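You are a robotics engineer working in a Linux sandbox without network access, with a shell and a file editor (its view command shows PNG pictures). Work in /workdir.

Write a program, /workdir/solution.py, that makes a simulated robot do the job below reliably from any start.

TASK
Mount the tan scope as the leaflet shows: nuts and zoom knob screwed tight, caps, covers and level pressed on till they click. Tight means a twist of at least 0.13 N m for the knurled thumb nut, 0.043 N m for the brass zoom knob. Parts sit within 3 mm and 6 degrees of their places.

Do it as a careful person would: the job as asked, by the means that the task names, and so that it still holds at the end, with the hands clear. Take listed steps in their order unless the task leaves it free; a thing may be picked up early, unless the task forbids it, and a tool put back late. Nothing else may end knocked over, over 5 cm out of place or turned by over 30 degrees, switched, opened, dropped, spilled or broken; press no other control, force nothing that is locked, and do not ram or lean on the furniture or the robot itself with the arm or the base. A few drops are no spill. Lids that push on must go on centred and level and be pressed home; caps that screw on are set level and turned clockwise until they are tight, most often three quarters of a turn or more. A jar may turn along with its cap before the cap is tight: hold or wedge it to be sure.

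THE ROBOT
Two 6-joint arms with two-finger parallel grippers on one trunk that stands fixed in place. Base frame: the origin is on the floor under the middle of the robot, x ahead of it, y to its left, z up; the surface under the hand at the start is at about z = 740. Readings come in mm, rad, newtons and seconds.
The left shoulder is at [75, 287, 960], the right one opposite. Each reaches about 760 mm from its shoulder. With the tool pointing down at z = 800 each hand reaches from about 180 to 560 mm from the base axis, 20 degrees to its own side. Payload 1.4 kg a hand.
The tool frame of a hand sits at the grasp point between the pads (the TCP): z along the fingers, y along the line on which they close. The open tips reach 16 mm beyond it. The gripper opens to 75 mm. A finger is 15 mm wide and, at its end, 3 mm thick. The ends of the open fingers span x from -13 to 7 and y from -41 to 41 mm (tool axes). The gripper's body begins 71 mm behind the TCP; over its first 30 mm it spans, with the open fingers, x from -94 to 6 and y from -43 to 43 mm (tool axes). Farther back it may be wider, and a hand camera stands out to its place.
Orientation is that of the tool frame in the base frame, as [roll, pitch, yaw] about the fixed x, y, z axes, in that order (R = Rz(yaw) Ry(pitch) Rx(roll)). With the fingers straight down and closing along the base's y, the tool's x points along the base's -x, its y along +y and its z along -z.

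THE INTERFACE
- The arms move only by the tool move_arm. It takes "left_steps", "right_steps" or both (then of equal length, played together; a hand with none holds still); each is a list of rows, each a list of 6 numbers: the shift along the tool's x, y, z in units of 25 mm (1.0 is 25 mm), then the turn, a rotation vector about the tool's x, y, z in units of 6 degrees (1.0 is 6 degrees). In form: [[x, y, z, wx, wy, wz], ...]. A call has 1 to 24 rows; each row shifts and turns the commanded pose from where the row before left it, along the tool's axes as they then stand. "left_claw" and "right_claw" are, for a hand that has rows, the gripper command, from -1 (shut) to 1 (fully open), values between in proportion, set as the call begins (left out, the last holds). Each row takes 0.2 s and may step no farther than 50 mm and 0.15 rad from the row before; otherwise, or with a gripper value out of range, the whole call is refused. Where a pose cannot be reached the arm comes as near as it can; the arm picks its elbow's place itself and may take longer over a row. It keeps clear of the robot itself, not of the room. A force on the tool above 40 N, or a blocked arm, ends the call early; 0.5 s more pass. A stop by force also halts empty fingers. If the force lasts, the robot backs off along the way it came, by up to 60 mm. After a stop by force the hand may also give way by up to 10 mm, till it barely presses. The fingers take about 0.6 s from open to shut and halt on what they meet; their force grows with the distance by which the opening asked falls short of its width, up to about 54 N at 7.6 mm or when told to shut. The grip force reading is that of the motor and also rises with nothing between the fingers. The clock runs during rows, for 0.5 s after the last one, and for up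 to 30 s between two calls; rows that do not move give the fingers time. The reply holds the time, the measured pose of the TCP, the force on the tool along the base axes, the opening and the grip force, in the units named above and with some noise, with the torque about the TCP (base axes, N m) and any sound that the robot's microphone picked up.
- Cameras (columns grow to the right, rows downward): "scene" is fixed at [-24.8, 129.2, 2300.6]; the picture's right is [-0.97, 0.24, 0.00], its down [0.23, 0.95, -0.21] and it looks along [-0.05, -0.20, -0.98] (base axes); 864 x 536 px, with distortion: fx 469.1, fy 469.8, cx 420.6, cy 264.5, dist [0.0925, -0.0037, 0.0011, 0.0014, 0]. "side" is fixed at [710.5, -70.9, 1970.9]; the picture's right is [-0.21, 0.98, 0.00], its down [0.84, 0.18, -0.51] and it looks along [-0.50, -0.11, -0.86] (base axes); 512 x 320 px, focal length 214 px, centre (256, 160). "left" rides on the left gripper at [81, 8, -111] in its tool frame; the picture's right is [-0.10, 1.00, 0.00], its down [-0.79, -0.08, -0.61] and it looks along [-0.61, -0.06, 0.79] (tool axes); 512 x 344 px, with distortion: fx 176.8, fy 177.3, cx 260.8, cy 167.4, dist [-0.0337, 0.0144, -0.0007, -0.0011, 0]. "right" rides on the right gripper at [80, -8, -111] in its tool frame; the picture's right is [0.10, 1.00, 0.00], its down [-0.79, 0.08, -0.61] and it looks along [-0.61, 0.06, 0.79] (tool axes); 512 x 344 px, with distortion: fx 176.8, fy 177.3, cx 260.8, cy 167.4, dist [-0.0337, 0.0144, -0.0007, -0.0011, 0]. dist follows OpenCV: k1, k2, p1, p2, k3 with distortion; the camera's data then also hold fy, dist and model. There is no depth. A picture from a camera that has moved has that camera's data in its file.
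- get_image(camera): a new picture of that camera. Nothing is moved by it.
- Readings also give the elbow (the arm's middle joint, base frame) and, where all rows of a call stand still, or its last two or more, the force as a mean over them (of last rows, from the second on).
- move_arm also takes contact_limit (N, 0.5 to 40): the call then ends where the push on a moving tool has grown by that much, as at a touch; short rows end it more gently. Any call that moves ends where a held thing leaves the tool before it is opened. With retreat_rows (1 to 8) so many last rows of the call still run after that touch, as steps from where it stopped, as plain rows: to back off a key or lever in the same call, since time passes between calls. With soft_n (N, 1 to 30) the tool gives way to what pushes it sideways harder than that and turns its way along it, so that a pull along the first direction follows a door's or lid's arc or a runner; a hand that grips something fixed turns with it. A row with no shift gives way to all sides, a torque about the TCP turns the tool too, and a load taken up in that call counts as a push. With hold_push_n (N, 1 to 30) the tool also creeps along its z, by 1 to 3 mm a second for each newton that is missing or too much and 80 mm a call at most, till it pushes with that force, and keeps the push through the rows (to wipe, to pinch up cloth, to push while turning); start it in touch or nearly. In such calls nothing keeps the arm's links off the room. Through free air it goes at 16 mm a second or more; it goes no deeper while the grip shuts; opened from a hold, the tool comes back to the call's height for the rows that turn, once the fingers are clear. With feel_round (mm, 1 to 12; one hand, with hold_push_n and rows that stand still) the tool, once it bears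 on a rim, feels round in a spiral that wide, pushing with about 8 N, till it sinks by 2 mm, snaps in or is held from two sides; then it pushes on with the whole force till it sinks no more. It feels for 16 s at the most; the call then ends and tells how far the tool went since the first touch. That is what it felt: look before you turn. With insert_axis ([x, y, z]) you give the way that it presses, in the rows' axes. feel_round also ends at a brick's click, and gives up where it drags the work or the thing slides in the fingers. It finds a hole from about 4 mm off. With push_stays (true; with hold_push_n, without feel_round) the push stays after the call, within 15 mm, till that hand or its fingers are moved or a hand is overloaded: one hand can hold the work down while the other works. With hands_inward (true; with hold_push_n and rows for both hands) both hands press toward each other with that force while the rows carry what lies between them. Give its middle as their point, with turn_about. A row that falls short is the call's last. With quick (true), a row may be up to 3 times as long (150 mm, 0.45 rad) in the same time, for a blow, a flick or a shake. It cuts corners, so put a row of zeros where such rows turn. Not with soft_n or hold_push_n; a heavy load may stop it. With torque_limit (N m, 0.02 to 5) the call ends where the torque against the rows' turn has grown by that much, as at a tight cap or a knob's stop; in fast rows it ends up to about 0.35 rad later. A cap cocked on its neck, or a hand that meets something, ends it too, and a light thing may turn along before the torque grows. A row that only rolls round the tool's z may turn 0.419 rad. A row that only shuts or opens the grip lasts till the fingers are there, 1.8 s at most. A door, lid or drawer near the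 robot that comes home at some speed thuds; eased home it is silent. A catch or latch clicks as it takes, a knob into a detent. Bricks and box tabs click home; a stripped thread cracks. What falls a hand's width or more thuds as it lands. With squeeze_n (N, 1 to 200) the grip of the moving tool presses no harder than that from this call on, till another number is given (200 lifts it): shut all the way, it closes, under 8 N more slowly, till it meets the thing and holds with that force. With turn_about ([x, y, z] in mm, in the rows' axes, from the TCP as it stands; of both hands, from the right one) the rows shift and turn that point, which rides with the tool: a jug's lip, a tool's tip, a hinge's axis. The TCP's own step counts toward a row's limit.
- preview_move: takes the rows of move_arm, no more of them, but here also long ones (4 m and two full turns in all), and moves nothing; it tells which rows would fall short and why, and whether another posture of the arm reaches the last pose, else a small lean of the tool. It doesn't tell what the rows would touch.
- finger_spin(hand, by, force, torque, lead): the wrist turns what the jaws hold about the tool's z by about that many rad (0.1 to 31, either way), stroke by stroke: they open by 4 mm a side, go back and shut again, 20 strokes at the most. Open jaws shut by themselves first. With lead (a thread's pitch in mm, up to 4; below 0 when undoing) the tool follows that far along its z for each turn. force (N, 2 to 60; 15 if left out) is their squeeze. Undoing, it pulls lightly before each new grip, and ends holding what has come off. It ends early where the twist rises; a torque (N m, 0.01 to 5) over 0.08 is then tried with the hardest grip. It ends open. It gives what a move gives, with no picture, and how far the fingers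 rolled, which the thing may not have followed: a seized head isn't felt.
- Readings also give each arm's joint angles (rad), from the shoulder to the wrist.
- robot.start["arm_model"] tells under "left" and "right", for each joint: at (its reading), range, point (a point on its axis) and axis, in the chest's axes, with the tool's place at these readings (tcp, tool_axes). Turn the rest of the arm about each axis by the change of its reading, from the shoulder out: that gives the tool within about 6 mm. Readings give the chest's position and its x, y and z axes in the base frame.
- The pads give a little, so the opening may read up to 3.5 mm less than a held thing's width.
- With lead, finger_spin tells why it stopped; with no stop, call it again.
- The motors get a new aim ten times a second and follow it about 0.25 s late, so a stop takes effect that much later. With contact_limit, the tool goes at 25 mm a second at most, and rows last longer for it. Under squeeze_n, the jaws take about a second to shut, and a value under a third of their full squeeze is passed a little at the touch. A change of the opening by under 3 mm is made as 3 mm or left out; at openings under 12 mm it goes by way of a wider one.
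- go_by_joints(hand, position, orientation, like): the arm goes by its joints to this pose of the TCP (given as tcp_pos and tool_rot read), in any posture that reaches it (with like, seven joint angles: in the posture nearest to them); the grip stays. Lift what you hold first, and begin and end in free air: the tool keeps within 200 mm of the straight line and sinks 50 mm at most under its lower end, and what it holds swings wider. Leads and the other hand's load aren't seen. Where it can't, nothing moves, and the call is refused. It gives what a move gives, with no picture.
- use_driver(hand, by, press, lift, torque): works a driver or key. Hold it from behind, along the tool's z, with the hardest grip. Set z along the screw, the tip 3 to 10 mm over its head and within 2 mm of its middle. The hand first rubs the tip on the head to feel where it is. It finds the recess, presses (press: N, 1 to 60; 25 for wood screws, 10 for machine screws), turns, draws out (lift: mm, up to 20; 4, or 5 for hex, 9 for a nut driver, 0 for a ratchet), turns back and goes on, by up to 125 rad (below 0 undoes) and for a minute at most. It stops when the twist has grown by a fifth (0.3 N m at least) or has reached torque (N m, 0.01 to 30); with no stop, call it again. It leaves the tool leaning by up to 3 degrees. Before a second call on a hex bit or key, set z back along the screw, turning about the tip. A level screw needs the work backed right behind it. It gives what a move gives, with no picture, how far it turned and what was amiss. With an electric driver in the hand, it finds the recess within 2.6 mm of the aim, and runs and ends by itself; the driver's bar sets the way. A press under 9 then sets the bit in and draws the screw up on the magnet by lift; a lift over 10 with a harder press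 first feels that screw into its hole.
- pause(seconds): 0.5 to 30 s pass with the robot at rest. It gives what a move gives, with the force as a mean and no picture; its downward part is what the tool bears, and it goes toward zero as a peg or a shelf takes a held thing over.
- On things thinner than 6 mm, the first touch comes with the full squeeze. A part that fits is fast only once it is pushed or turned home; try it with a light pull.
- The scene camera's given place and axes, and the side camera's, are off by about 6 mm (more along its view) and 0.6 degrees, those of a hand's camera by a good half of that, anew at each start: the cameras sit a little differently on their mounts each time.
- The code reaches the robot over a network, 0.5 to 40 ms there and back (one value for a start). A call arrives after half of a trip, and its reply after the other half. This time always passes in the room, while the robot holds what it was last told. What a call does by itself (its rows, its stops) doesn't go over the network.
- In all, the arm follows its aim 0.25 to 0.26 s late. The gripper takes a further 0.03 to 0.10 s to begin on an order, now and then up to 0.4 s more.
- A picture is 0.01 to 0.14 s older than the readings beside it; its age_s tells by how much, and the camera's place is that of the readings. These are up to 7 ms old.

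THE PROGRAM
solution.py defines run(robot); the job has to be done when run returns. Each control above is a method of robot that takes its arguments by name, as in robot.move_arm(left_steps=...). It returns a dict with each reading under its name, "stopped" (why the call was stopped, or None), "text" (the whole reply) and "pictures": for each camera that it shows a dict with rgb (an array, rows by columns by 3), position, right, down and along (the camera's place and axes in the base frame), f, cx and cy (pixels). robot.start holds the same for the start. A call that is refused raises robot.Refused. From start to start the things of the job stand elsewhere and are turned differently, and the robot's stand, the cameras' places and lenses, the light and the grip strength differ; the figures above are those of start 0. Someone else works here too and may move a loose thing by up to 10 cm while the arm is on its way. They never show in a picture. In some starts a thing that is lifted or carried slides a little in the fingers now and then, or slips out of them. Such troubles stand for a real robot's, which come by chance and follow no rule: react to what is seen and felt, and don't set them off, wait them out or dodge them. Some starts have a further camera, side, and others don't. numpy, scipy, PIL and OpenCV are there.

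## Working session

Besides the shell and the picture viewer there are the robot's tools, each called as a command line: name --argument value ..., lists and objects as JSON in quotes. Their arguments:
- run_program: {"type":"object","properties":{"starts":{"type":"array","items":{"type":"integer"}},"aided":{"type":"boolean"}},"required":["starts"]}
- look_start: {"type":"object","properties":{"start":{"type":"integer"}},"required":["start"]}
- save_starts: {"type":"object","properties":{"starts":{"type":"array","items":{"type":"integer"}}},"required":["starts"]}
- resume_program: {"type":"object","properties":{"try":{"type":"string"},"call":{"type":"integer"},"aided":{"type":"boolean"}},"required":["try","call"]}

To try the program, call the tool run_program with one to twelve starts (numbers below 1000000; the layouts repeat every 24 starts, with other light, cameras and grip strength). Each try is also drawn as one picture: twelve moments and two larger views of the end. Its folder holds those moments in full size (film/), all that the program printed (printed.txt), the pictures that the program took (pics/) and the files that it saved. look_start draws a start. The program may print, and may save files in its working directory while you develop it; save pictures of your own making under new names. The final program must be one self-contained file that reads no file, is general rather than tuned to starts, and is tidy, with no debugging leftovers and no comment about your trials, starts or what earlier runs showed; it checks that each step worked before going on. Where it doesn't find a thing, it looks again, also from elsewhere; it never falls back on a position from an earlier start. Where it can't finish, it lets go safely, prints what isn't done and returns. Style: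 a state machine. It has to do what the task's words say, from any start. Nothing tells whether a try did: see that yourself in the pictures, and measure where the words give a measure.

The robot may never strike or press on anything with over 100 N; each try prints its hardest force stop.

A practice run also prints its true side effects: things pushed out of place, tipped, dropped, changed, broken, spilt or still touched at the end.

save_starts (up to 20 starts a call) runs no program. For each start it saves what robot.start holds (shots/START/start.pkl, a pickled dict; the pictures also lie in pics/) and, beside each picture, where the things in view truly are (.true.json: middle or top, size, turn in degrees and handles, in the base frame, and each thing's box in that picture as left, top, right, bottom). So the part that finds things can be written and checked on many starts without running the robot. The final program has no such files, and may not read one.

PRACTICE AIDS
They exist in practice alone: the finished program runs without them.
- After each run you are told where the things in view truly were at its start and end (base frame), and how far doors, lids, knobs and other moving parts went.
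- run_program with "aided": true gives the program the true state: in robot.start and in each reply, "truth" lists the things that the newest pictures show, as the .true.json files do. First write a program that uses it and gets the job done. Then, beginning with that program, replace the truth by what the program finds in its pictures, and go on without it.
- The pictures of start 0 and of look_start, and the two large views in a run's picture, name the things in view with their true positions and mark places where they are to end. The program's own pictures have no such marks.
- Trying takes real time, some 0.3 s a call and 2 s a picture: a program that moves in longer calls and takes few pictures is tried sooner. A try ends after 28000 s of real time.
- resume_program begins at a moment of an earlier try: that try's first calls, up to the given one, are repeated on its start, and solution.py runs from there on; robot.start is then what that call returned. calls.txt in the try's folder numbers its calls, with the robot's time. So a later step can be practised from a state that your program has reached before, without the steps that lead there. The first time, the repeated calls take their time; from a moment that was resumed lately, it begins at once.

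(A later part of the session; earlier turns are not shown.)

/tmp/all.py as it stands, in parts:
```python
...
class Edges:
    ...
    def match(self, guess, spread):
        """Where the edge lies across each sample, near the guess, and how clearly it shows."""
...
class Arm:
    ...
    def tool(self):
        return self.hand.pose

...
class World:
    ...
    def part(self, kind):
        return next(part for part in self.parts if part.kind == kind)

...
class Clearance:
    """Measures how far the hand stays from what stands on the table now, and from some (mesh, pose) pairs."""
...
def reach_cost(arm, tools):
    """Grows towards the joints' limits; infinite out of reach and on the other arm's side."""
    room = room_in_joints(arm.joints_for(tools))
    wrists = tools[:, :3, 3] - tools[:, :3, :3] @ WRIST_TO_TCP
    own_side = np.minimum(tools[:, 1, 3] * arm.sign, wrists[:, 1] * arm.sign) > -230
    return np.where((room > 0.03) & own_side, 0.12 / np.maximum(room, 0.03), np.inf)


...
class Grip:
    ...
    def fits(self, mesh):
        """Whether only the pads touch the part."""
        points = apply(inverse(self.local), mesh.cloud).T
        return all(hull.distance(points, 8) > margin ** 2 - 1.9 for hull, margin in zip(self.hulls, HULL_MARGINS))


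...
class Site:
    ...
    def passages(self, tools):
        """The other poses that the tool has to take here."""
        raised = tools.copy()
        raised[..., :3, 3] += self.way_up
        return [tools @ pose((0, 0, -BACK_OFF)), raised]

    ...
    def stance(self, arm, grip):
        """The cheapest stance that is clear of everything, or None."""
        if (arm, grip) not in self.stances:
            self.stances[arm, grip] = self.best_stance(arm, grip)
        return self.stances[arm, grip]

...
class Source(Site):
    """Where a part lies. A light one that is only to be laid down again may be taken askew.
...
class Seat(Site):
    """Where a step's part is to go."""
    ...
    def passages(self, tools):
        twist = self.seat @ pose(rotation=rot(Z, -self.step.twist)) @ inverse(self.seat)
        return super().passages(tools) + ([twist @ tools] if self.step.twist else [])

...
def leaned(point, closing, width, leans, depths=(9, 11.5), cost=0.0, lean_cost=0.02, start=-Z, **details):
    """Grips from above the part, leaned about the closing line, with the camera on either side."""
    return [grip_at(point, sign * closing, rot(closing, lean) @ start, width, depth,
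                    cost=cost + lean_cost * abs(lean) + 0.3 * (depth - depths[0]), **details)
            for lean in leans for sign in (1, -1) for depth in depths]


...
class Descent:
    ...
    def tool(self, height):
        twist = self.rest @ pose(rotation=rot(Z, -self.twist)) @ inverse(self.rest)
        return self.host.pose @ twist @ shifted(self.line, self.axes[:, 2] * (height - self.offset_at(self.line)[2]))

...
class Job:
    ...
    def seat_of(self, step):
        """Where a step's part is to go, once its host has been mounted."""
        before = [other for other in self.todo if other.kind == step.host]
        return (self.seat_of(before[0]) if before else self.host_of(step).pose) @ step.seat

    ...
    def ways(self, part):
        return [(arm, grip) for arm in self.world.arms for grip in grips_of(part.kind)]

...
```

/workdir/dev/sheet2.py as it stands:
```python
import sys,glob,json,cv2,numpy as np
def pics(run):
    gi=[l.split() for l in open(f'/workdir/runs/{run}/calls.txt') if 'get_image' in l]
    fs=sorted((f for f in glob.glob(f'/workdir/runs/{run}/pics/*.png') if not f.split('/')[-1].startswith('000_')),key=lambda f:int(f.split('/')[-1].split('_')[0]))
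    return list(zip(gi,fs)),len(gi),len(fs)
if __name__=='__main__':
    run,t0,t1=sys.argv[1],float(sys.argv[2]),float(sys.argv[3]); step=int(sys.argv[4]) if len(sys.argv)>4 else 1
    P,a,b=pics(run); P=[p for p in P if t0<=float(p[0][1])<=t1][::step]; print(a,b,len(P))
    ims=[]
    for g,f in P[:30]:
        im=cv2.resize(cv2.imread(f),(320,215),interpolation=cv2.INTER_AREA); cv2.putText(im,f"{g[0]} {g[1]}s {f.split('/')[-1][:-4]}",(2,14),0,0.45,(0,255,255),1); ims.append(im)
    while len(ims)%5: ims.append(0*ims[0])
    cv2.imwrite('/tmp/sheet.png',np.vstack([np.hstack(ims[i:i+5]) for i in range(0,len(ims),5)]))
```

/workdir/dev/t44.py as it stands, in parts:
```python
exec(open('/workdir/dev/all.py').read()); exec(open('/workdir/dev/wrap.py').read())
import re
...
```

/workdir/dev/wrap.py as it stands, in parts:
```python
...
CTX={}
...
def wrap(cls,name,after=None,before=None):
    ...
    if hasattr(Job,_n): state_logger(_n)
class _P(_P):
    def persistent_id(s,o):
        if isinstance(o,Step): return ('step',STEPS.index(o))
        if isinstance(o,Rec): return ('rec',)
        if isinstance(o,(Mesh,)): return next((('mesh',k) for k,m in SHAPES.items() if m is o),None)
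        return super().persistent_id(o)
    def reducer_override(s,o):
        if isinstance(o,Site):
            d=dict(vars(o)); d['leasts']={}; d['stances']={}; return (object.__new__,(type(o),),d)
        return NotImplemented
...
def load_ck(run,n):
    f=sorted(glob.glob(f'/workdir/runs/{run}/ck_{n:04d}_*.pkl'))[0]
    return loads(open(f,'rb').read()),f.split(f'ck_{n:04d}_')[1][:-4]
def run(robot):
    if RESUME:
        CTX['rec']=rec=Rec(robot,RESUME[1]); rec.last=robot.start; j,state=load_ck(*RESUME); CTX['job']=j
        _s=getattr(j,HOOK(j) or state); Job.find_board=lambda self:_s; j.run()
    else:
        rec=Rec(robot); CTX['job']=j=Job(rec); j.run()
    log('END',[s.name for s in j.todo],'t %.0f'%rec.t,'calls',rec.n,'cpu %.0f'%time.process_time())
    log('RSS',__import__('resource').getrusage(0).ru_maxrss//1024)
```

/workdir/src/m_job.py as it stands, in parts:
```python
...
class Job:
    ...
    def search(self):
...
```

```bash
cd /workdir; export OMP_NUM_THREADS=1; cat dev/all.py; sed -n 1,212p src/h_world.py
```

```text
import glob
for _f in sorted(glob.glob('/workdir/src/[a-z]_*.py'))+['/workdir/dev/harness.py']: exec(compile(open(_f).read(),_f,'exec'))
# ---------------------------------------------------------------------------
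# The scene: looking at it and keeping clear of it
# ---------------------------------------------------------------------------

TABLE_TOP = 740.0
LYING = spreads((2, 2, 0.5), (0.6, 0.6, 8))
PROPPED = spreads((3, 3, 4), (10, 10, 8))
CREEP = spreads((0.2, 0.03, 0.2), (0.05, 0.4, 0.05))
PART_KINDS = ["scope", "red strap", "plain strap", "nut", "nut", "nut", "nut", "knob",
              "large cap", "small cap", "big cover", "small cover", "level"]


def fingertips_only(edges):
    return (edges.local[:, 2] > -38) & (edges.local[:, 0] > -30) & (edges.outward != 0)


class World:
    def __init__(self, robot):
        self.belief = belief = Belief()
        self.heard = []
        self.arms = [Arm(robot, belief, side, self.heard) for side in ("left", "right")]
        self.board = Body(belief, "board", spread=spreads(0, 0))
        self.table = Body(belief, "table", self.board, spreads(0, 0))
        self.stands = Body(belief, "stands", self.board, spreads((0.5, 0.5, 0.2), 0.03))
        self.jig = Body(belief, "jig", self.board, spreads((1, 1, 0.2), (0.1, 0.1, 0.3)))
        self.fixtures = [self.board, self.table, self.stands, self.jig]
        self.parts = [Body(belief, kind) for kind in PART_KINDS]

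    def part(self, kind):
        return next(part for part in self.parts if part.kind == kind)

    def other(self, arm):
        return self.arms[arm is self.arms[0]]

    def bodies(self):
        return [body for body in self.fixtures + self.parts + [arm.hand for arm in self.arms] if body.found]

    def missing(self):
        return [part for part in self.parts if not part.found]

    def resting(self):
        """The parts that have been found and aren't in a hand."""
        return [part for part in self.parts if part.found and not isinstance(part.parent, Hand)]

    def on_board(self, body):
        return inverse(self.board.pose) @ body.pose

    def scene(self, arm):
        """Each body's mesh and its pose before an arm's camera."""
        eye = inverse(arm.camera.pose)
        return [(body.mesh, eye @ body.pose) for body in self.bodies()]

    def locate_board(self, pictures):
        """Lays one picture of each hand flat on the table and slides the board's outline over their green."""
        cell, top = 6.0, TABLE_TOP + BOARD_THICKNESS
        places = np.moveaxis(np.mgrid[40:820:cell, -800:800:cell, top:top + 1], 0, -1)[:, :, 0]
        green = np.zeros(places.shape[:2], np.float32)
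        for arm, picture in zip(self.arms, pictures):
            flat = flatten(apply(inverse(arm.camera.pose), places))
            pixels = picture.pixels(flat)
            tones = tone(picture.sample(picture.opponent, pixels))
            seen = picture.inside(pixels) & (np.abs(flat) < 1.8).all(-1) & (tones[..., 0] > math.log(80))
            green += np.clip((0.04 - tones[..., 1]) / 0.06, -1, 1) * seen
        half = np.rint(BOARD_HALF / cell).astype(int) + 8
        offsets = np.moveaxis(np.mgrid[-half[0]:half[0] + 1, -half[1]:half[1] + 1], 0, -1) * cell
        best = 0.0
        for yaw in range(-9, 10, 3):
            beyond = (np.abs(offsets @ rot(Z, yaw)[:2, :2]) - BOARD_HALF).max(-1)
            scores = cv2.matchTemplate(green, np.float32((beyond < 0) - 0.7 * (np.abs(beyond - 20) < 20)), cv2.TM_CCORR)
            if scores.max() > best:
                best = scores.max()
                middle = places[tuple(np.unravel_index(scores.argmax(), scores.shape) + half)]
                self.board.set(None, pose(middle, rot(Z, yaw)), spreads((22, 22, 2), (0.1, 0.1, 2.5)))
        return best * cell ** 2 > BOARD_HALF.prod()

    def picture(self, arm, picture):
        """A new picture with the colour cast taken out, by the board's green."""
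        picture = picture or arm.picture()
        pixels = np.mgrid[4:picture.width:9, 4:picture.height:9].reshape(2, -1).T
        material = cast(self.scene(arm), picture.flat(pixels))[2]
        colours = picture.rgb[pixels[:, 1], pixels[:, 0]][material == MATERIAL["green"]]
        colours = colours[(colours[:, 1] > 0.97 * colours.max(1)) & (colours[:, 1] > 45)]
        if len(colours) > 60:
            arm.gain = np.array(LOOKS["green"][0]) / np.median(colours, 0)
        picture.balance(np.ones(3) if arm.gain is None else arm.gain)
        return picture

    def fit(self, arm, picture, group, jolt=None):
        """Fits bodies to a picture as one; a jolt is further doubt of the first, along its parent's axes."""
        bodies, body = self.bodies(), group[0]
        doubt = body.doubt_against(arm.camera) + fit_bias(body.mesh, inverse(arm.camera.pose) @ body.pose)
        if jolt is not None:
            axes = both(arm.camera.pose).T @ both(body.parent.pose if body.parent else np.eye(4))
            doubt = doubt + axes @ np.diag(jolt ** 2) @ axes.T
        return Fit(picture, self.scene(arm), [bodies.index(member) for member in group], doubt,
                   fingertips_only if body.kind == "hand" else None)

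    def learn(self, arm, body, fit, extra=np.zeros(6)):
        bias = fit_bias(body.mesh, inverse(arm.camera.pose) @ body.pose) + np.diag(extra ** 2)
        self.belief.learn(body.motion_against(arm.camera), *fit.softened(bias))

    def jolts_of(self, body):
        """How far a body may have been moved unnoticed: a little, or a good deal."""
        if body is self.board:
            return [spreads((4, 4, 0.1), (0.02, 0.02, 0.6))]
        if body is self.jig:
            return [spreads((4, 4, 0.1), (0.05, 0.05, 3)), spreads((16, 16, 0.1), (0.05, 0.05, 9))]
        if isinstance(body.parent, Hand):
            return [spreads((2.5, 0.4, 2.5), (2, 8, 2)), spreads((5, 0.5, 5), (4, 16, 4))]
        return [spreads((2.5, 2.5, 1.5), (3, 3, 5))]

    def refit(self, arm, picture, body, fit):
        """A poor fit gives way to a clearly better one farther off."""
        for jolt, poor in zip(self.jolts_of(body), (0.62, 0.3)):
            if fit.share < poor and fit.amount > 15:
                wide = self.fit(arm, picture, [body], jolt)
                if wide.amount > 15 and wide.share > max(1.2 * fit.share + 0.05, 0.35):
                    body.loosen(jolt)
                    return wide
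        return fit

    def look(self, arm, watch=(), picture=None):
        """Takes a picture and corrects the belief by it. Watched bodies may have been jolted."""
        picture = self.picture(arm, picture)
        if np.trace(self.board.doubt_against(arm.camera)[3:, 3:]) > (1.2 * DEG) ** 2:
            standing = [part for part in self.resting() if part.parent is self.board]
            fit = self.fit(arm, picture, [self.board, self.stands, self.jig] + standing)
            if fit.share > 0.2:
                self.learn(arm, self.board, fit, spreads(1.0, 0.3))
        held = [part for part in self.parts if isinstance(part.parent, Hand)]
        for part in held:
            part.loosen(CREEP)
        fits = {}
        for body in [self.jig, self.board, self.stands] + self.resting() + held + [arm.hand] * (not arm.held):
            fits[body] = self.fit(arm, picture, [body])
            if body in (self.jig, self.board, *held, *watch):
                fits[body] = self.refit(arm, picture, body, fits[body])
            if fits[body].good:
                self.learn(arm, body, fits[body])
        return View(self, arm, picture, fits)

    def seems_reversed(self, arm, picture, part):
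        others = self.scene(arm)
        mesh, frame = others.pop(self.bodies().index(part))
        return mesh.cup and way_round(picture, others, mesh, frame) < -0.7

    def floors(self, points):
        """The height of what a thing would lie on, at points of the board's frame."""
        on_jig = (np.abs(apply(inverse(self.jig.local), points)[..., :2]) < PLATE_HALF).all(-1)
        on_board = (np.abs(points[..., :2]) < BOARD_HALF).all(-1)
        return np.where(on_jig, PLATE_TOP, np.where(on_board, 0.0, -BOARD_THICKNESS))

    def bears(self, mesh, local):
        """Whether a thing would lie on something here, and not in it."""
        points = apply(local, mesh.cloud)
        gaps = points[:, 2] - self.floors(points)
        return gaps.min() < 3 and (gaps < -2.5).mean() < 0.06


class View:
    """A picture with each body's fit, and the places that the board and the hands had before its camera."""

    def __init__(self, world, arm, picture, fits):
        self.picture, self.fits = picture, fits
        self.eye = inverse(arm.camera.pose) @ world.board.pose
        self.moving = [(body.mesh, inverse(arm.camera.pose) @ body.pose)
                       for other in world.arms for body in (other.hand, other.held) if body]
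        self.guesses = {}


class Clearance:
    """Measures how far the hand stays from what stands on the table now, and from some (mesh, pose) pairs."""

    def __init__(self, world, without=(), besides=()):
        things = [(body.mesh, body.pose) for body in [world.stands, world.jig] + world.parts
                  if body.found and body not in without]
        self.things = np.vstack([apply(frame, mesh.cloud) for mesh, frame in things + list(besides)])
        self.points = np.vstack([self.things, apply(world.board.pose, BOARD_RIM)]).T.copy()
        self.to_board = inverse(world.board.pose)

    def over_floor(self, corners, tools):
        """How far each corner is from the board and the table, at one tool pose or a stack of them."""
        frames = self.to_board @ tools
        x, y, z = np.moveaxis(frames[..., :3, :3] @ corners.T + frames[..., :3, 3:], -2, 0)
        beside = np.maximum(np.abs(x) - BOARD_HALF[0], np.abs(y) - BOARD_HALF[1])
        return np.minimum(z + BOARD_THICKNESS, np.maximum(z, beside))

    def gaps(self, hulls, tool, limits):
        """Each hull's distance from the table and the things on it, up to its limit."""
        corners = [hull.corners for hull in hulls]
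        every, starts = np.vstack(corners), np.cumsum([0] + [len(part) for part in corners[:-1]])
        floors = np.minimum.reduceat(self.over_floor(every, tool), starts)
        extent, undo = apply(tool, every), inverse(tool)
        near = undo[:3, :3] @ within(self.points, extent.min(0) - 25, extent.max(0) + 25) + undo[:3, 3:]
        return np.minimum(floors, [hull.distance(near, limit) for hull, limit in zip(hulls, limits)])

    def of(self, hulls, tool):
        return self.gaps(hulls, tool, [25.0] * len(hulls)).min()

    def of_hand(self, hulls, tool):
        """The fingertips' clearance; the rest of the hand needs more, so its clearance counts less."""
        gaps = self.gaps(hulls, tool, 8 * HULL_MARGINS)
        return np.minimum(gaps / HULL_MARGINS, gaps * HULL_MARGINS ** 2).min()

    def overhang(self, tool):
        """How far the hand reaches out over the board's far side and ends, where other things may stand."""
        corners = apply(self.to_board @ tool, np.vstack([hull.corners for hull in hand_hulls(40, 40)]))
        far = corners[:, 0] - 0.3 * corners[:, 2] - BOARD_HALF[0]
        ends = np.abs(corners[:, 1]) - 0.5 * corners[:, 2] - BOARD_HALF[1]
        return max(far.max(), ends.max(), 0.0)
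```

```bash
cd /workdir; export OMP_NUM_THREADS=1; cat > /tmp/t1.py <<'E'
exec(open('/workdir/dev/all.py').read())
import os
os.chdir('/tmp')
src=open('/workdir/dev/wrap.py').read()
exec(src[src.index('class _P(_P)'):src.index('def run(robot)')]); CTX={}
j,_=load_ck('027_start22',986)
w=j.world; step=j.todo[0]; part=w.part('small cap')
seat=Seat(Clearance(w,[part]),step,j.seat_of(step)); so=Source(seat.clearance,part)
rows=[]
for arm,g in j.ways(part):
    s=seat.stance(arm,g)
    if not s: continue
    t=so.stance(arm,g)
    gaps=seat.clearance.gaps(g.hulls,s.tool,[25]*10)
    rows.append((g.cost+s.cost+(t.cost if t else 50),arm.side,g.cost,s.cost,t and t.cost,g.point[2],s.tool[:3,2].round(2),s.tool[:3,0].round(2),gaps.round(1)))
rows.sort(key=lambda r:r[0])
for r in rows[:16]: print('%.1f %s g%.1f seat %.1f take %s h%.1f'%(r[0],r[1],r[2],r[3],r[4] and round(r[4],1),r[5]),*r[6:])
E
python3 /tmp/t1.py
```

```text
Traceback (most recent call last):
  File "/tmp/t1.py", line 6, in <module>
    j,_=load_ck('027_start22',986)
        ~~~~~~~^^^^^^^^^^^^^^^^^^^
  File "<string>", line 17, in load_ck
IndexError: list index out of range
```

```bash
cd /workdir; ls runs/027_start22 | head -5; for r in runs/0[23]*; do n=$(ls $r | grep -c '^ck_'); [ $n -gt 0 ] && echo -n "$r:$n "; done; echo; grep -H "STATE choose small cap" runs/030*/log.txt | cut -c1-80; grep -H "plan small cap.*Seat" runs/030*/log.txt | sed 's/take z.*leave//' | cut -c1-150
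```

```text
calls.pkl
calls.txt
film
film.png
log.txt
runs/030_start100:82 runs/030_start101:66 runs/030_start102:64 runs/030_start103:65 runs/030_start104:62 runs/030_start105:80 runs/030_start106:66 runs/030_start107:74 runs/030_start108:67 runs/030_start109:68 runs/030_start110:66 runs/030_start111:72 runs/031_start102:37 
runs/030_start100/log.txt:STATE choose small cap call 951 t 1434 cpu 169
runs/030_start100/log.txt:STATE choose small cap call 981 t 1464 cpu 174
runs/030_start101/log.txt:STATE choose small cap call 939 t 1382 cpu 141
runs/030_start101/log.txt:STATE choose small cap call 972 t 1416 cpu 145
runs/030_start103/log.txt:STATE choose small cap call 846 t 1290 cpu 138
runs/030_start103/log.txt:STATE choose small cap call 873 t 1325 cpu 142
runs/030_start104/log.txt:STATE choose small cap call 823 t 1252 cpu 118
runs/030_start104/log.txt:STATE choose small cap call 851 t 1283 cpu 122
runs/030_start105/log.txt:STATE choose small cap call 961 t 1415 cpu 146
runs/030_start105/log.txt:STATE choose small cap call 985 t 1440 cpu 150
runs/030_start105/log.txt:STATE choose small cap call 1065 t 1519 cpu 157
runs/030_start105/log.txt:STATE choose small cap call 1128 t 1587 cpu 164
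runs/030_start106/log.txt:STATE choose small cap call 877 t 1320 cpu 199
runs/030_start106/log.txt:STATE choose small cap call 903 t 1351 cpu 204
runs/030_start107/log.txt:STATE choose small cap call 1213 t 1694 cpu 181
runs/030_start107/log.txt:STATE choose small cap call 1245 t 1731 cpu 186
runs/030_start108/log.txt:STATE choose small cap call 1007 t 1461 cpu 144
runs/030_start108/log.txt:STATE choose small cap call 1036 t 1490 cpu 149
runs/030_start110/log.txt:STATE choose small cap call 883 t 1354 cpu 151
runs/030_start110/log.txt:STATE choose small cap call 913 t 1388 cpu 157
runs/030_start111/log.txt:STATE choose small cap call 952 t 1458 cpu 158
runs/030_start111/log.txt:STATE choose small cap call 984 t 1492 cpu 163
runs/030_start100/log.txt:  plan small cap [-88. 194.  14.] right Seat cost 3.5 (0.6 1.4 1.5) w 28  [ 0.64  0.01 -0.77] [-0.77 -0.01 -0.64] 0.4s
runs/030_start101/log.txt:  plan small cap [-91. 195.  14.] right Seat cost 3.6 (0.6 1.5 1.5) w 28  [ 0.64 -0.   -0.77] [-0.77  0.01 -0.64] 0.4s
runs/030_start103/log.txt:  plan small cap [ 19. 313.  15.] left Seat cost 6.7 (0.6 1.2 4.9) w 28  [ 0.49  0.31 -0.82] [ 0.87 -0.15  0.47] 0.5s
runs/030_start104/log.txt:  plan small cap [ 17. 240.  14.] left Seat cost 7.8 (1.6 1.0 5.2) w 28  [ 0.42  0.   -0.91] [-0.91 -0.01 -0.42] 0.5s
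runs/030_start105/log.txt:  plan small cap [ 17. 271.  14.] left Seat cost 7.1 (1.6 1.0 4.6) w 28  [ 0.41 -0.01 -0.91] [-0.91  0.02 -0.41] 0.5s
runs/030_start105/log.txt:  plan small cap [  1. 225.  14.] left Seat cost 11.3 (1.6 1.0 8.7) w 28  [ 0.41 -0.01 -0.91] [-0.91  0.02 -0.41] 1.3s
runs/030_start105/log.txt:  plan small cap [ -1. 226.  14.] left Seat cost 15.2 (1.0 1.7 12.5) w 28  [ 0.32 -0.82 -0.47] [0.95 0.28 0.16] 1.9s
runs/030_start106/log.txt:  plan small cap [ 13. 284.  14.] left Seat cost 6.2 (0.6 1.2 4.5) w 28  [ 0.33  0.02 -0.94] [0.94 0.06 0.33] 0.5s
runs/030_start107/log.txt:  plan small cap [-91. 165.  14.] right Seat cost 3.6 (0.6 1.5 1.5) w 28  [ 0.64 -0.02 -0.77] [-0.77  0.02 -0.64] 0.3s
runs/030_start108/log.txt:  plan small cap [-91. 181.  14.] right Seat cost 4.1 (0.6 1.7 1.8) w 28  [ 0.64 -0.   -0.77] [-0.77  0.   -0.64] 0.5s
runs/030_start110/log.txt:  plan small cap [ 19. 299.  14.] left Seat cost 5.1 (0.6 1.0 3.5) w 28  [ 0.34  0.01 -0.94] [0.94 0.02 0.34] 0.7s
runs/030_start111/log.txt:  plan small cap [-90. 195.  14.] right Seat cost 3.5 (0.6 1.5 1.5) w 28  [ 0.64  0.02 -0.77] [-0.77 -0.03 -0.64] 0.4s
```

```bash
cd /workdir; export OMP_NUM_THREADS=1; sed -i "s/load_ck('027_start22',986)/load_ck('030_start104',851)/" /tmp/t1.py; python3 /tmp/t1.py; python3 dev/sheet2.py 032_start118 1494 1760
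```

```text
7.8 left g1.6 seat 5.2 take 1.0 h5.5 [ 0.42  0.   -0.91] [-0.91 -0.01 -0.42] [18.9 18.8  4.2  3.9  4.2  4.  25.  25.  25.  25. ]
8.1 left g1.0 seat 5.3 take 1.8 h5.5 [ 0.42  0.   -0.91] [-0.91 -0.01 -0.42] [16.9 16.8  4.2  3.9  3.2  3.2 24.8 25.  25.  25. ]
10.1 left g1.6 seat 7.4 take 1.0 h5.5 [ 0.34  0.   -0.94] [-0.94 -0.01 -0.34] [18.1 18.   1.9  2.5  2.6  2.6 23.  25.  25.  25. ]
12.5 left g1.0 seat 9.8 take 1.7 h5.5 [ 0.34  0.   -0.94] [-0.94 -0.01 -0.34] [16.1 16.   2.   1.5  1.2  1.2 21.9 25.  25.  25. ]
13.6 left g1.6 seat 11.0 take 1.0 h5.5 [ 0.26  0.   -0.97] [-0.97 -0.01 -0.26] [17.6 17.5  0.5  1.4  0.6  0.6 20.6 25.  25.  25. ]
13.8 left g0.6 seat 12.1 take 1.0 h2.5 [ 0.34  0.   -0.94] [-0.94 -0.01 -0.34] [17.1 17.   1.7  1.3 -0.2 -0.2 21.9 25.  25.  25. ]
15.7 left g1.0 seat 13.2 take 1.5 h5.5 [ 0.26  0.   -0.97] [-0.97 -0.01 -0.26] [15.6 15.5 -0.   0.2 -0.7 -0.7 20.5 25.  25.  25. ]
57.3 right g0.6 seat 6.7 take None h2.5 [ 0.5  -0.43 -0.75] [0.86 0.26 0.43] [25.   9.5 13.3  4.3  3.8  3.8 13.4 25.  25.  25. ]
57.3 right g1.0 seat 6.3 take None h5.5 [ 0.5  -0.29 -0.81] [0.87 0.18 0.47] [25.  11.2 14.7  8.7  5.1  5.2 16.5 25.  25.  25. ]
57.3 right g1.0 seat 6.3 take None h5.5 [ 0.42 -0.31 -0.85] [0.91 0.16 0.39] [24.8  8.2 13.8  5.5  5.1  5.2 14.6 25.  25.  25. ]
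57.8 right g1.6 seat 6.2 take None h5.5 [ 0.5  -0.29 -0.81] [0.87 0.18 0.47] [25.  11.9 15.5  8.7  5.   5.1 18.5 25.  25.  25. ]
57.8 right g0.0 seat 7.8 take None h2.5 [ 0.5  -0.29 -0.81] [0.87 0.18 0.47] [25.   9.3 12.6  6.1  3.1  3.3 15.  25.  25.  25. ]
57.8 right g1.6 seat 6.2 take None h5.5 [ 0.43 -0.45 -0.79] [0.9  0.22 0.36] [25.   8.6 14.4  4.5  5.3  5.3 12.5 25.  25.  25. ]
58.8 right g3.0 seat 5.8 take None h2.5 [ 0.5  -0.43 -0.75] [0.86 0.26 0.43] [25.   9.5 13.3  7.5  3.8  3.8 13.4 25.  25.  25. ]
59.7 right g1.6 seat 8.1 take None h5.5 [ 0.34  0.   -0.94] [-0.94 -0.01 -0.34] [18.1 18.   1.9  2.5  2.6  2.6 23.  25.  25.  25. ]
59.8 right g1.6 seat 8.2 take None h5.5 [ 0.34 -0.32 -0.88] [0.94 0.13 0.32] [23.7  5.4 13.3  2.9  5.1  5.2 15.1 25.  25.  25. ]
263 263 22
```

View /tmp/sheet.png

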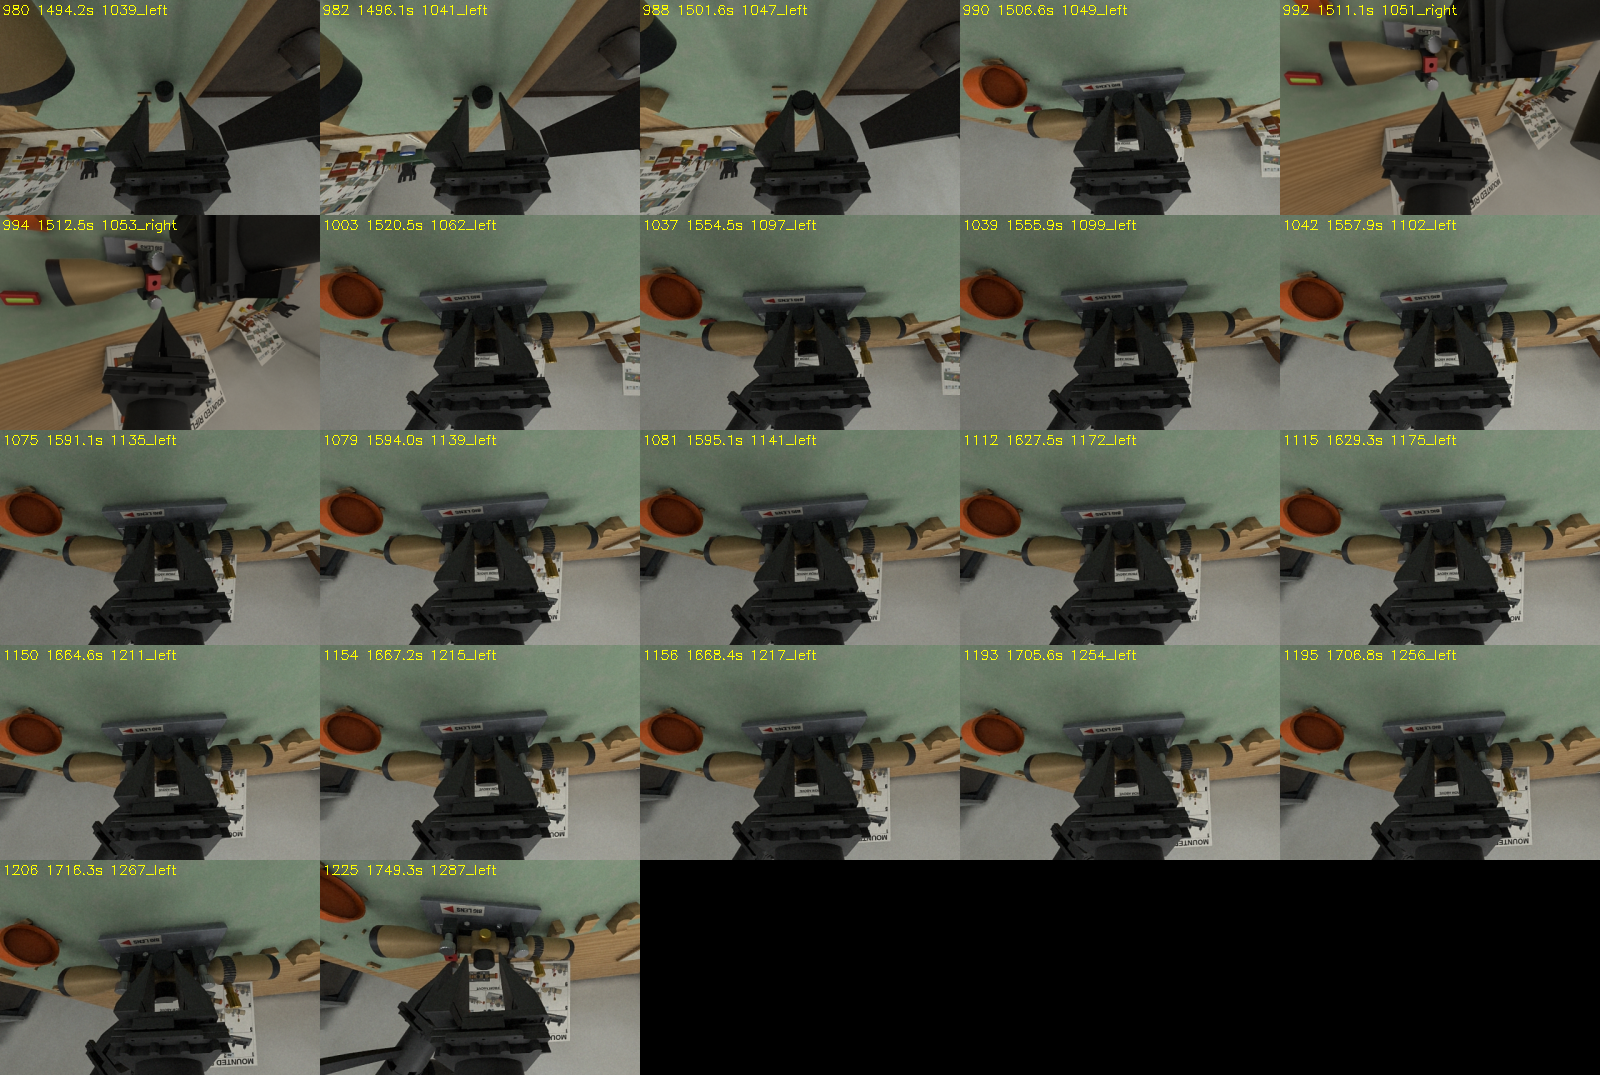

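```bash
cd /workdir; export OMP_NUM_THREADS=1; cat > /tmp/t2.py <<'E'
exec(open('/workdir/dev/all.py').read())
import os
os.chdir('/tmp')
src=open('/workdir/dev/wrap.py').read()
exec(src[src.index('class _P(_P)'):src.index('def run(robot)')]); CTX={}
j,_=load_ck('030_start104',851)
w=j.world; step=j.todo[0]; part=w.part('small cap')
seat=Seat(Clearance(w,[part]),step,j.seat_of(step))
for h in (2.5,5.5,7.5):
  for lean in (50,60,65,70):
    for d in (9,11):
      out=[]
      for g in leaned((0,0,h),Y,28,[lean],(d,)):
        fr,tools,c=seat.tools(g)
        i=min(range(len(tools)),key=lambda i:tools[i][2,2]); t=tools[i]
        gaps=seat.clearance.gaps(g.hulls,t,[25]*10)
        out.append('%s gaps %.1f %.1f reach L %.1f R %.1f fits %d'%('low ' if t[0,0]<0 else 'high',gaps[2:4].min(),gaps[4:6].min(),*[reach_cost(a,np.array([t]+seat.passages(t))).max() for a in w.arms],g.fits(part.mesh)))
      print(h,lean,d,' | '.join(sorted(out)))
E
python3 /tmp/t2.py; awk '/STATE choose small cap/{p=1} /STATE choose big cover/{p=0} p' runs/030_start105/log.txt | grep 'TROUBLE\|ENTER\|plan\|!' | cut -c1-140
```

```text
2.5 50 9 high gaps 12.0 3.0 reach L inf R inf fits 1 | low  gaps 7.8 5.1 reach L 0.2 R 0.3 fits 1
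2.5 50 11 high gaps 12.7 4.0 reach L inf R inf fits 1 | low  gaps 8.9 5.0 reach L 0.2 R 0.3 fits 1
2.5 60 9 high gaps 9.8 3.0 reach L inf R inf fits 1 | low  gaps 4.0 2.1 reach L 0.2 R 0.3 fits 1
2.5 60 11 high gaps 10.1 3.8 reach L inf R inf fits 1 | low  gaps 4.5 3.4 reach L 0.2 R 0.3 fits 1
2.5 65 9 high gaps 8.8 3.4 reach L inf R inf fits 1 | low  gaps 1.9 0.3 reach L 0.2 R 0.3 fits 1
2.5 65 11 high gaps 9.6 4.1 reach L inf R inf fits 1 | low  gaps 2.8 1.6 reach L 0.2 R 0.3 fits 1
2.5 70 9 high gaps 8.3 3.8 reach L inf R inf fits 1 | low  gaps 0.4 -1.6 reach L 0.2 R 0.4 fits 1
2.5 70 11 high gaps 9.1 4.1 reach L inf R inf fits 1 | low  gaps 1.3 -0.2 reach L 0.2 R 0.4 fits 1
5.5 50 9 high gaps 13.3 5.0 reach L inf R inf fits 1 | low  gaps 10.3 5.1 reach L 0.2 R 0.3 fits 1
5.5 50 11 high gaps 13.6 5.0 reach L inf R inf fits 1 | low  gaps 11.1 5.0 reach L 0.2 R 0.3 fits 1
5.5 60 9 high gaps 10.7 5.1 reach L inf R inf fits 1 | low  gaps 5.6 5.0 reach L 0.2 R 0.3 fits 1
5.5 60 11 high gaps 11.4 5.0 reach L inf R inf fits 1 | low  gaps 6.6 5.1 reach L 0.2 R 0.3 fits 1
5.5 65 9 high gaps 9.8 5.2 reach L inf R inf fits 1 | low  gaps 3.9 3.2 reach L 0.2 R 0.3 fits 1
5.5 65 11 high gaps 10.0 5.1 reach L inf R inf fits 1 | low  gaps 3.9 4.0 reach L 0.2 R 0.3 fits 1
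5.5 70 9 high gaps 8.8 5.2 reach L inf R inf fits 1 | low  gaps 1.5 1.2 reach L 0.2 R 0.4 fits 1
5.5 70 11 high gaps 9.5 5.1 reach L inf R inf fits 1 | low  gaps 1.9 2.6 reach L 0.2 R 0.4 fits 1
7.5 50 9 high gaps 13.9 5.0 reach L inf R inf fits 1 | low  gaps 11.6 5.1 reach L 0.2 R 0.3 fits 1
7.5 50 11 high gaps 14.6 5.0 reach L inf R inf fits 1 | low  gaps 12.6 5.0 reach L 0.2 R 0.3 fits 1
7.5 60 9 high gaps 11.7 5.1 reach L inf R inf fits 1 | low  gaps 6.7 5.1 reach L 0.2 R 0.3 fits 1
7.5 60 11 high gaps 11.9 5.0 reach L inf R inf fits 1 | low  gaps 7.4 5.0 reach L 0.2 R 0.3 fits 1
7.5 65 9 high gaps 10.5 5.1 reach L inf R inf fits 1 | low  gaps 4.3 4.7 reach L 0.2 R 0.3 fits 1
7.5 65 11 high gaps 11.2 5.1 reach L inf R inf fits 1 | low  gaps 5.1 5.1 reach L 0.2 R 0.3 fits 1
7.5 70 9 high gaps 9.0 5.2 reach L inf R inf fits 1 | low  gaps 2.4 3.1 reach L 0.2 R 0.4 fits 1
7.5 70 11 high gaps 9.8 5.1 reach L inf R inf fits 1 | low  gaps 3.8 3.9 reach L 0.2 R 0.4 fits 1
  plan small cap [-71. 282.  14.] left Site cost 12.5 (2.0 0.3 0.2) w 19.4 take z,x [-0.02 -0.16 -0.99] [-0.02 -0.99  0.16] leave [ 0.4   0.
  plan small cap [ 17. 271.  14.] left Seat cost 7.1 (1.6 1.0 4.6) w 28 take z,x [ 0.16 -0.39 -0.91] [-0.17  0.89 -0.42] leave [ 0.41 -0.01 
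TROUBLE insert the small cap can't be brought over its place
  plan small cap [  1. 225.  14.] left Seat cost 11.3 (1.6 1.0 8.7) w 28 take z,x [ 0.17 -0.39 -0.91] [-0.19  0.89 -0.41] leave [ 0.41 -0.01
TROUBLE insert the left arm has no room
  plan small cap [ -1. 226.  14.] left Seat cost 15.2 (1.0 1.7 12.5) w 28 take z,x [ 0.14 -0.31 -0.94] [ 0.2  -0.92  0.33] leave [ 0.32 -0.8
   ! 1167 left  ['heard: snap']
  ENTER small cap True aim [-0.  0.] h -3.1
```

```bash
cd /workdir; cat > dev/presses2.py <<'E'
import glob,re,sys,collections,numpy as np
R=collections.defaultdict(list)
for f in sorted(glob.glob('runs/0[23]*_start*/log.txt')):
    blk=[]
    for l in open(f):
        if l.startswith('STATE'): blk=[]
        if l.startswith('   cmd'):
            m=re.search(r' f (\d+) off \[([^]]*)\]',l); blk.append((int(m.group(1)),float(m.group(2).split()[2])))
        m=re.match(r'  ENTER (.*) (True|False)',l)
        if m:
            up=[];last=0
            for fo,h in blk:
                if fo>=7 and fo==(last+3 if last else 7): up.append((fo,h)); last=fo
            if up: R[m.group(1)].append((f[5:17],m.group(2),up))
            blk=[]
for k,v in R.items():
    print(k,len(v),'fails',[(r[0],r[2][-1]) for r in v if r[1]=='False'][:4])
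    for F in (7,13,16,19,22,25):
        s=[h+0.25*fo for r in v if r[1]=='True' for fo,h in r[2][:-1] if fo==F]
        if s: print('  F',F,len(s),np.percentile(s,[0,10,50,90,100]).round(1),np.sort(s)[-3:].round(1))
E
python3 dev/presses2.py;  awk '/STATE insert small cover/{p=1} /STATE choose level/{p=0} p' runs/030_start105/log.txt | grep 'TROUBLE\|ENTER\|plan\|!\|cmd' | cut -c1-140 | tail -32
```

```text
large cap 39 fails []
  F 7 11 [-0.4 -0.4  0.6  1.4  1.8] [1.2 1.4 1.8]
small cap 53 fails [('027_start22/', (28, -12.6)), ('027_start22/', (28, -11.6)), ('027_start22/', (25, -10.9)), ('027_start22/', (28, -13.2))]
  F 7 39 [-2.4 -1.1 -0.1  1.   5. ] [1.4 2.2 5. ]
  F 13 7 [-2.  -1.5 -0.8  0.   0.5] [-0.8 -0.4  0.5]
  F 16 1 [-1.5 -1.5 -1.5 -1.5 -1.5] [-1.5]
  F 19 1 [-1.8 -1.8 -1.8 -1.8 -1.8] [-1.8]
  F 22 1 [-2.5 -2.5 -2.5 -2.5 -2.5] [-2.5]
big cover 43 fails []
  F 7 43 [-1.  -0.2  0.6  1.9  3.4] [2.  2.8 3.4]
  F 13 41 [-0.6 -0.   0.8  2.2  2.4] [2.2 2.4 2.4]
  F 16 33 [-0.7  0.   0.7  1.5  2.2] [1.5 2.  2.2]
  F 19 22 [-0.8 -0.6  0.8  1.6  2. ] [1.6 1.8 2. ]
small cover 42 fails []
  F 7 42 [-0.1  0.4  1.1  3.   5.6] [5.  5.4 5.6]
  F 13 42 [-0.   0.2  0.8  1.7  4.4] [2.4 4.2 4.4]
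  F 16 39 [-0.5  0.   0.7  1.7  3.9] [1.9 3.3 3.9]
  F 19 30 [-1.5 -0.3  0.5  1.6  2.8] [1.8 2.2 2.8]
  F 22 12 [-3.8 -0.5  0.4  1.3  2.6] [0.7 1.4 2.6]
  F 25 4 [-1.3 -1.1 -0.2  1.8  2.4] [-0.7  0.3  2.4]
level 39 fails [('027_start21/', (31, -10.6)), ('027_start21/', (25, -10.5))]
  F 7 28 [0.1 1.4 2.  2.7 3.2] [3.  3.2 3.2]
   cmd 1417 h 6.3 f 5 off [-0.5  0.4  2.3] rot [-0.5  0.  -0.7] F [-2. -0.  3.] 
   cmd 1418 h 1.3 f 7 off [-0.7  0.9  2.3] rot [-0.1  0.2  0.7] F [-9. -6. 12.] 
   cmd 1419 h 1.3 f 10 off [-0.7  0.3  0.7] rot [-0.4  0.   0.6] F [-4.  0. 11.] 
   cmd 1420 h -0.3 f 13 off [-1.2  0.6 -0.8] rot [-0.3  0.3  0.8] F [-6. -1. 20.] 
   cmd 1421 h -1.8 f 16 off [-1.2  0.5 -2.1] rot [-0.5  0.4  0.9] F [-9. -6. 24.] 
   cmd 1422 h -2.0 f 19 off [-1.   0.3 -2.6] rot [-0.6  0.5  1.1] F [-13.  -1.  25.] 
   cmd 1423 h -2.0 f 22 off [-1.3  0.4 -4.1] rot [-0.8  0.6  0.9] F [-8. -3. 25.] 
   cmd 1424 h -2.0 f 25 off [-1.6  0.  -5.9] rot [-1.   0.9  0.4] F [-8. -1. 25.] 
   cmd 1425 h -2.0 f 28 off [-1.5  0.3 -6.5] rot [-1.1  1.   0.3] F [-9. -3. 28.] 
   ! 1426 left stopped in row 3 (left hand): the force on the tool passed its limit at 40 N (the readings are from after the  ['stops so far
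   cmd 1426 h -2.0 f 31 off [-2.8 -0.4  0. ] rot [0.4 0.8 1.8] F [-4.  0.  6.] 
   ! 1427 left  ['stops so far: 1, the hardest at 40 N']
   cmd 1427 h -1.0 f 21 off [-5.2  0.1 -7.6] rot [-0.9  1.9  0. ] F [-8.  2. 26.] 
   ! 1428 left  ['stops so far: 1, the hardest at 40 N']
   cmd 1428 h -2.0 f 12 off [-5.1  0.1 -5.9] rot [-0.5  1.6  0.3] F [-0. -0. 13.] 
   ! 1429 left  ['stops so far: 1, the hardest at 40 N']
   cmd 1429 h -2.0 f 3 off [-5.   0.2 -3.9] rot [ 0.1  1.3 -0. ] F [-1. -0.  4.] 
   ! 1430 left  ['stops so far: 1, the hardest at 40 N']
   cmd 1430 h -1.5 f 0 off [-4.3  0.4 -2.6] rot [0.4 1.  0. ] F [-2. -3.  1.] 
   ! 1431 left  ['stops so far: 1, the hardest at 40 N']
   cmd 1431 h 0.9 f 0 off [-3.5  0.8 -1. ] rot [ 0.4  0.9 -0.2] F [-4. -3.  1.] 
   ! 1432 left  ['stops so far: 1, the hardest at 40 N']
   cmd 1432 h 3.3 f 0 off [-3.6  1.  -0.2] rot [ 0.5  0.9 -0.9] F [-2. -0. -0.] 
   ! 1433 left  ['stops so far: 1, the hardest at 40 N']
   cmd 1433 h 5.7 f 0 off [-3.5  1.1  0.3] rot [ 0.2  0.9 -1.2] F [-1. -0. -1.] 
   ! 1434 left  ['stops so far: 1, the hardest at 40 N']
   cmd 1434 h -0.7 f 0 off [-4.9  0.5 -1.7] rot [ 0.8  0.8 -0.7] F [1. 1. 6.] 
  ENTER small cover True aim [0.8 1.1] h -1.7
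   ! 1435 left  ['stops so far: 1, the hardest at 40 N']
   ! 1436 left  ['stops so far: 1, the hardest at 40 N']
   ! 1438 right  ['stops so far: 1, the hardest at 40 N']
   ! 1439 right  ['stops so far: 1, the hardest at 40 N']
```

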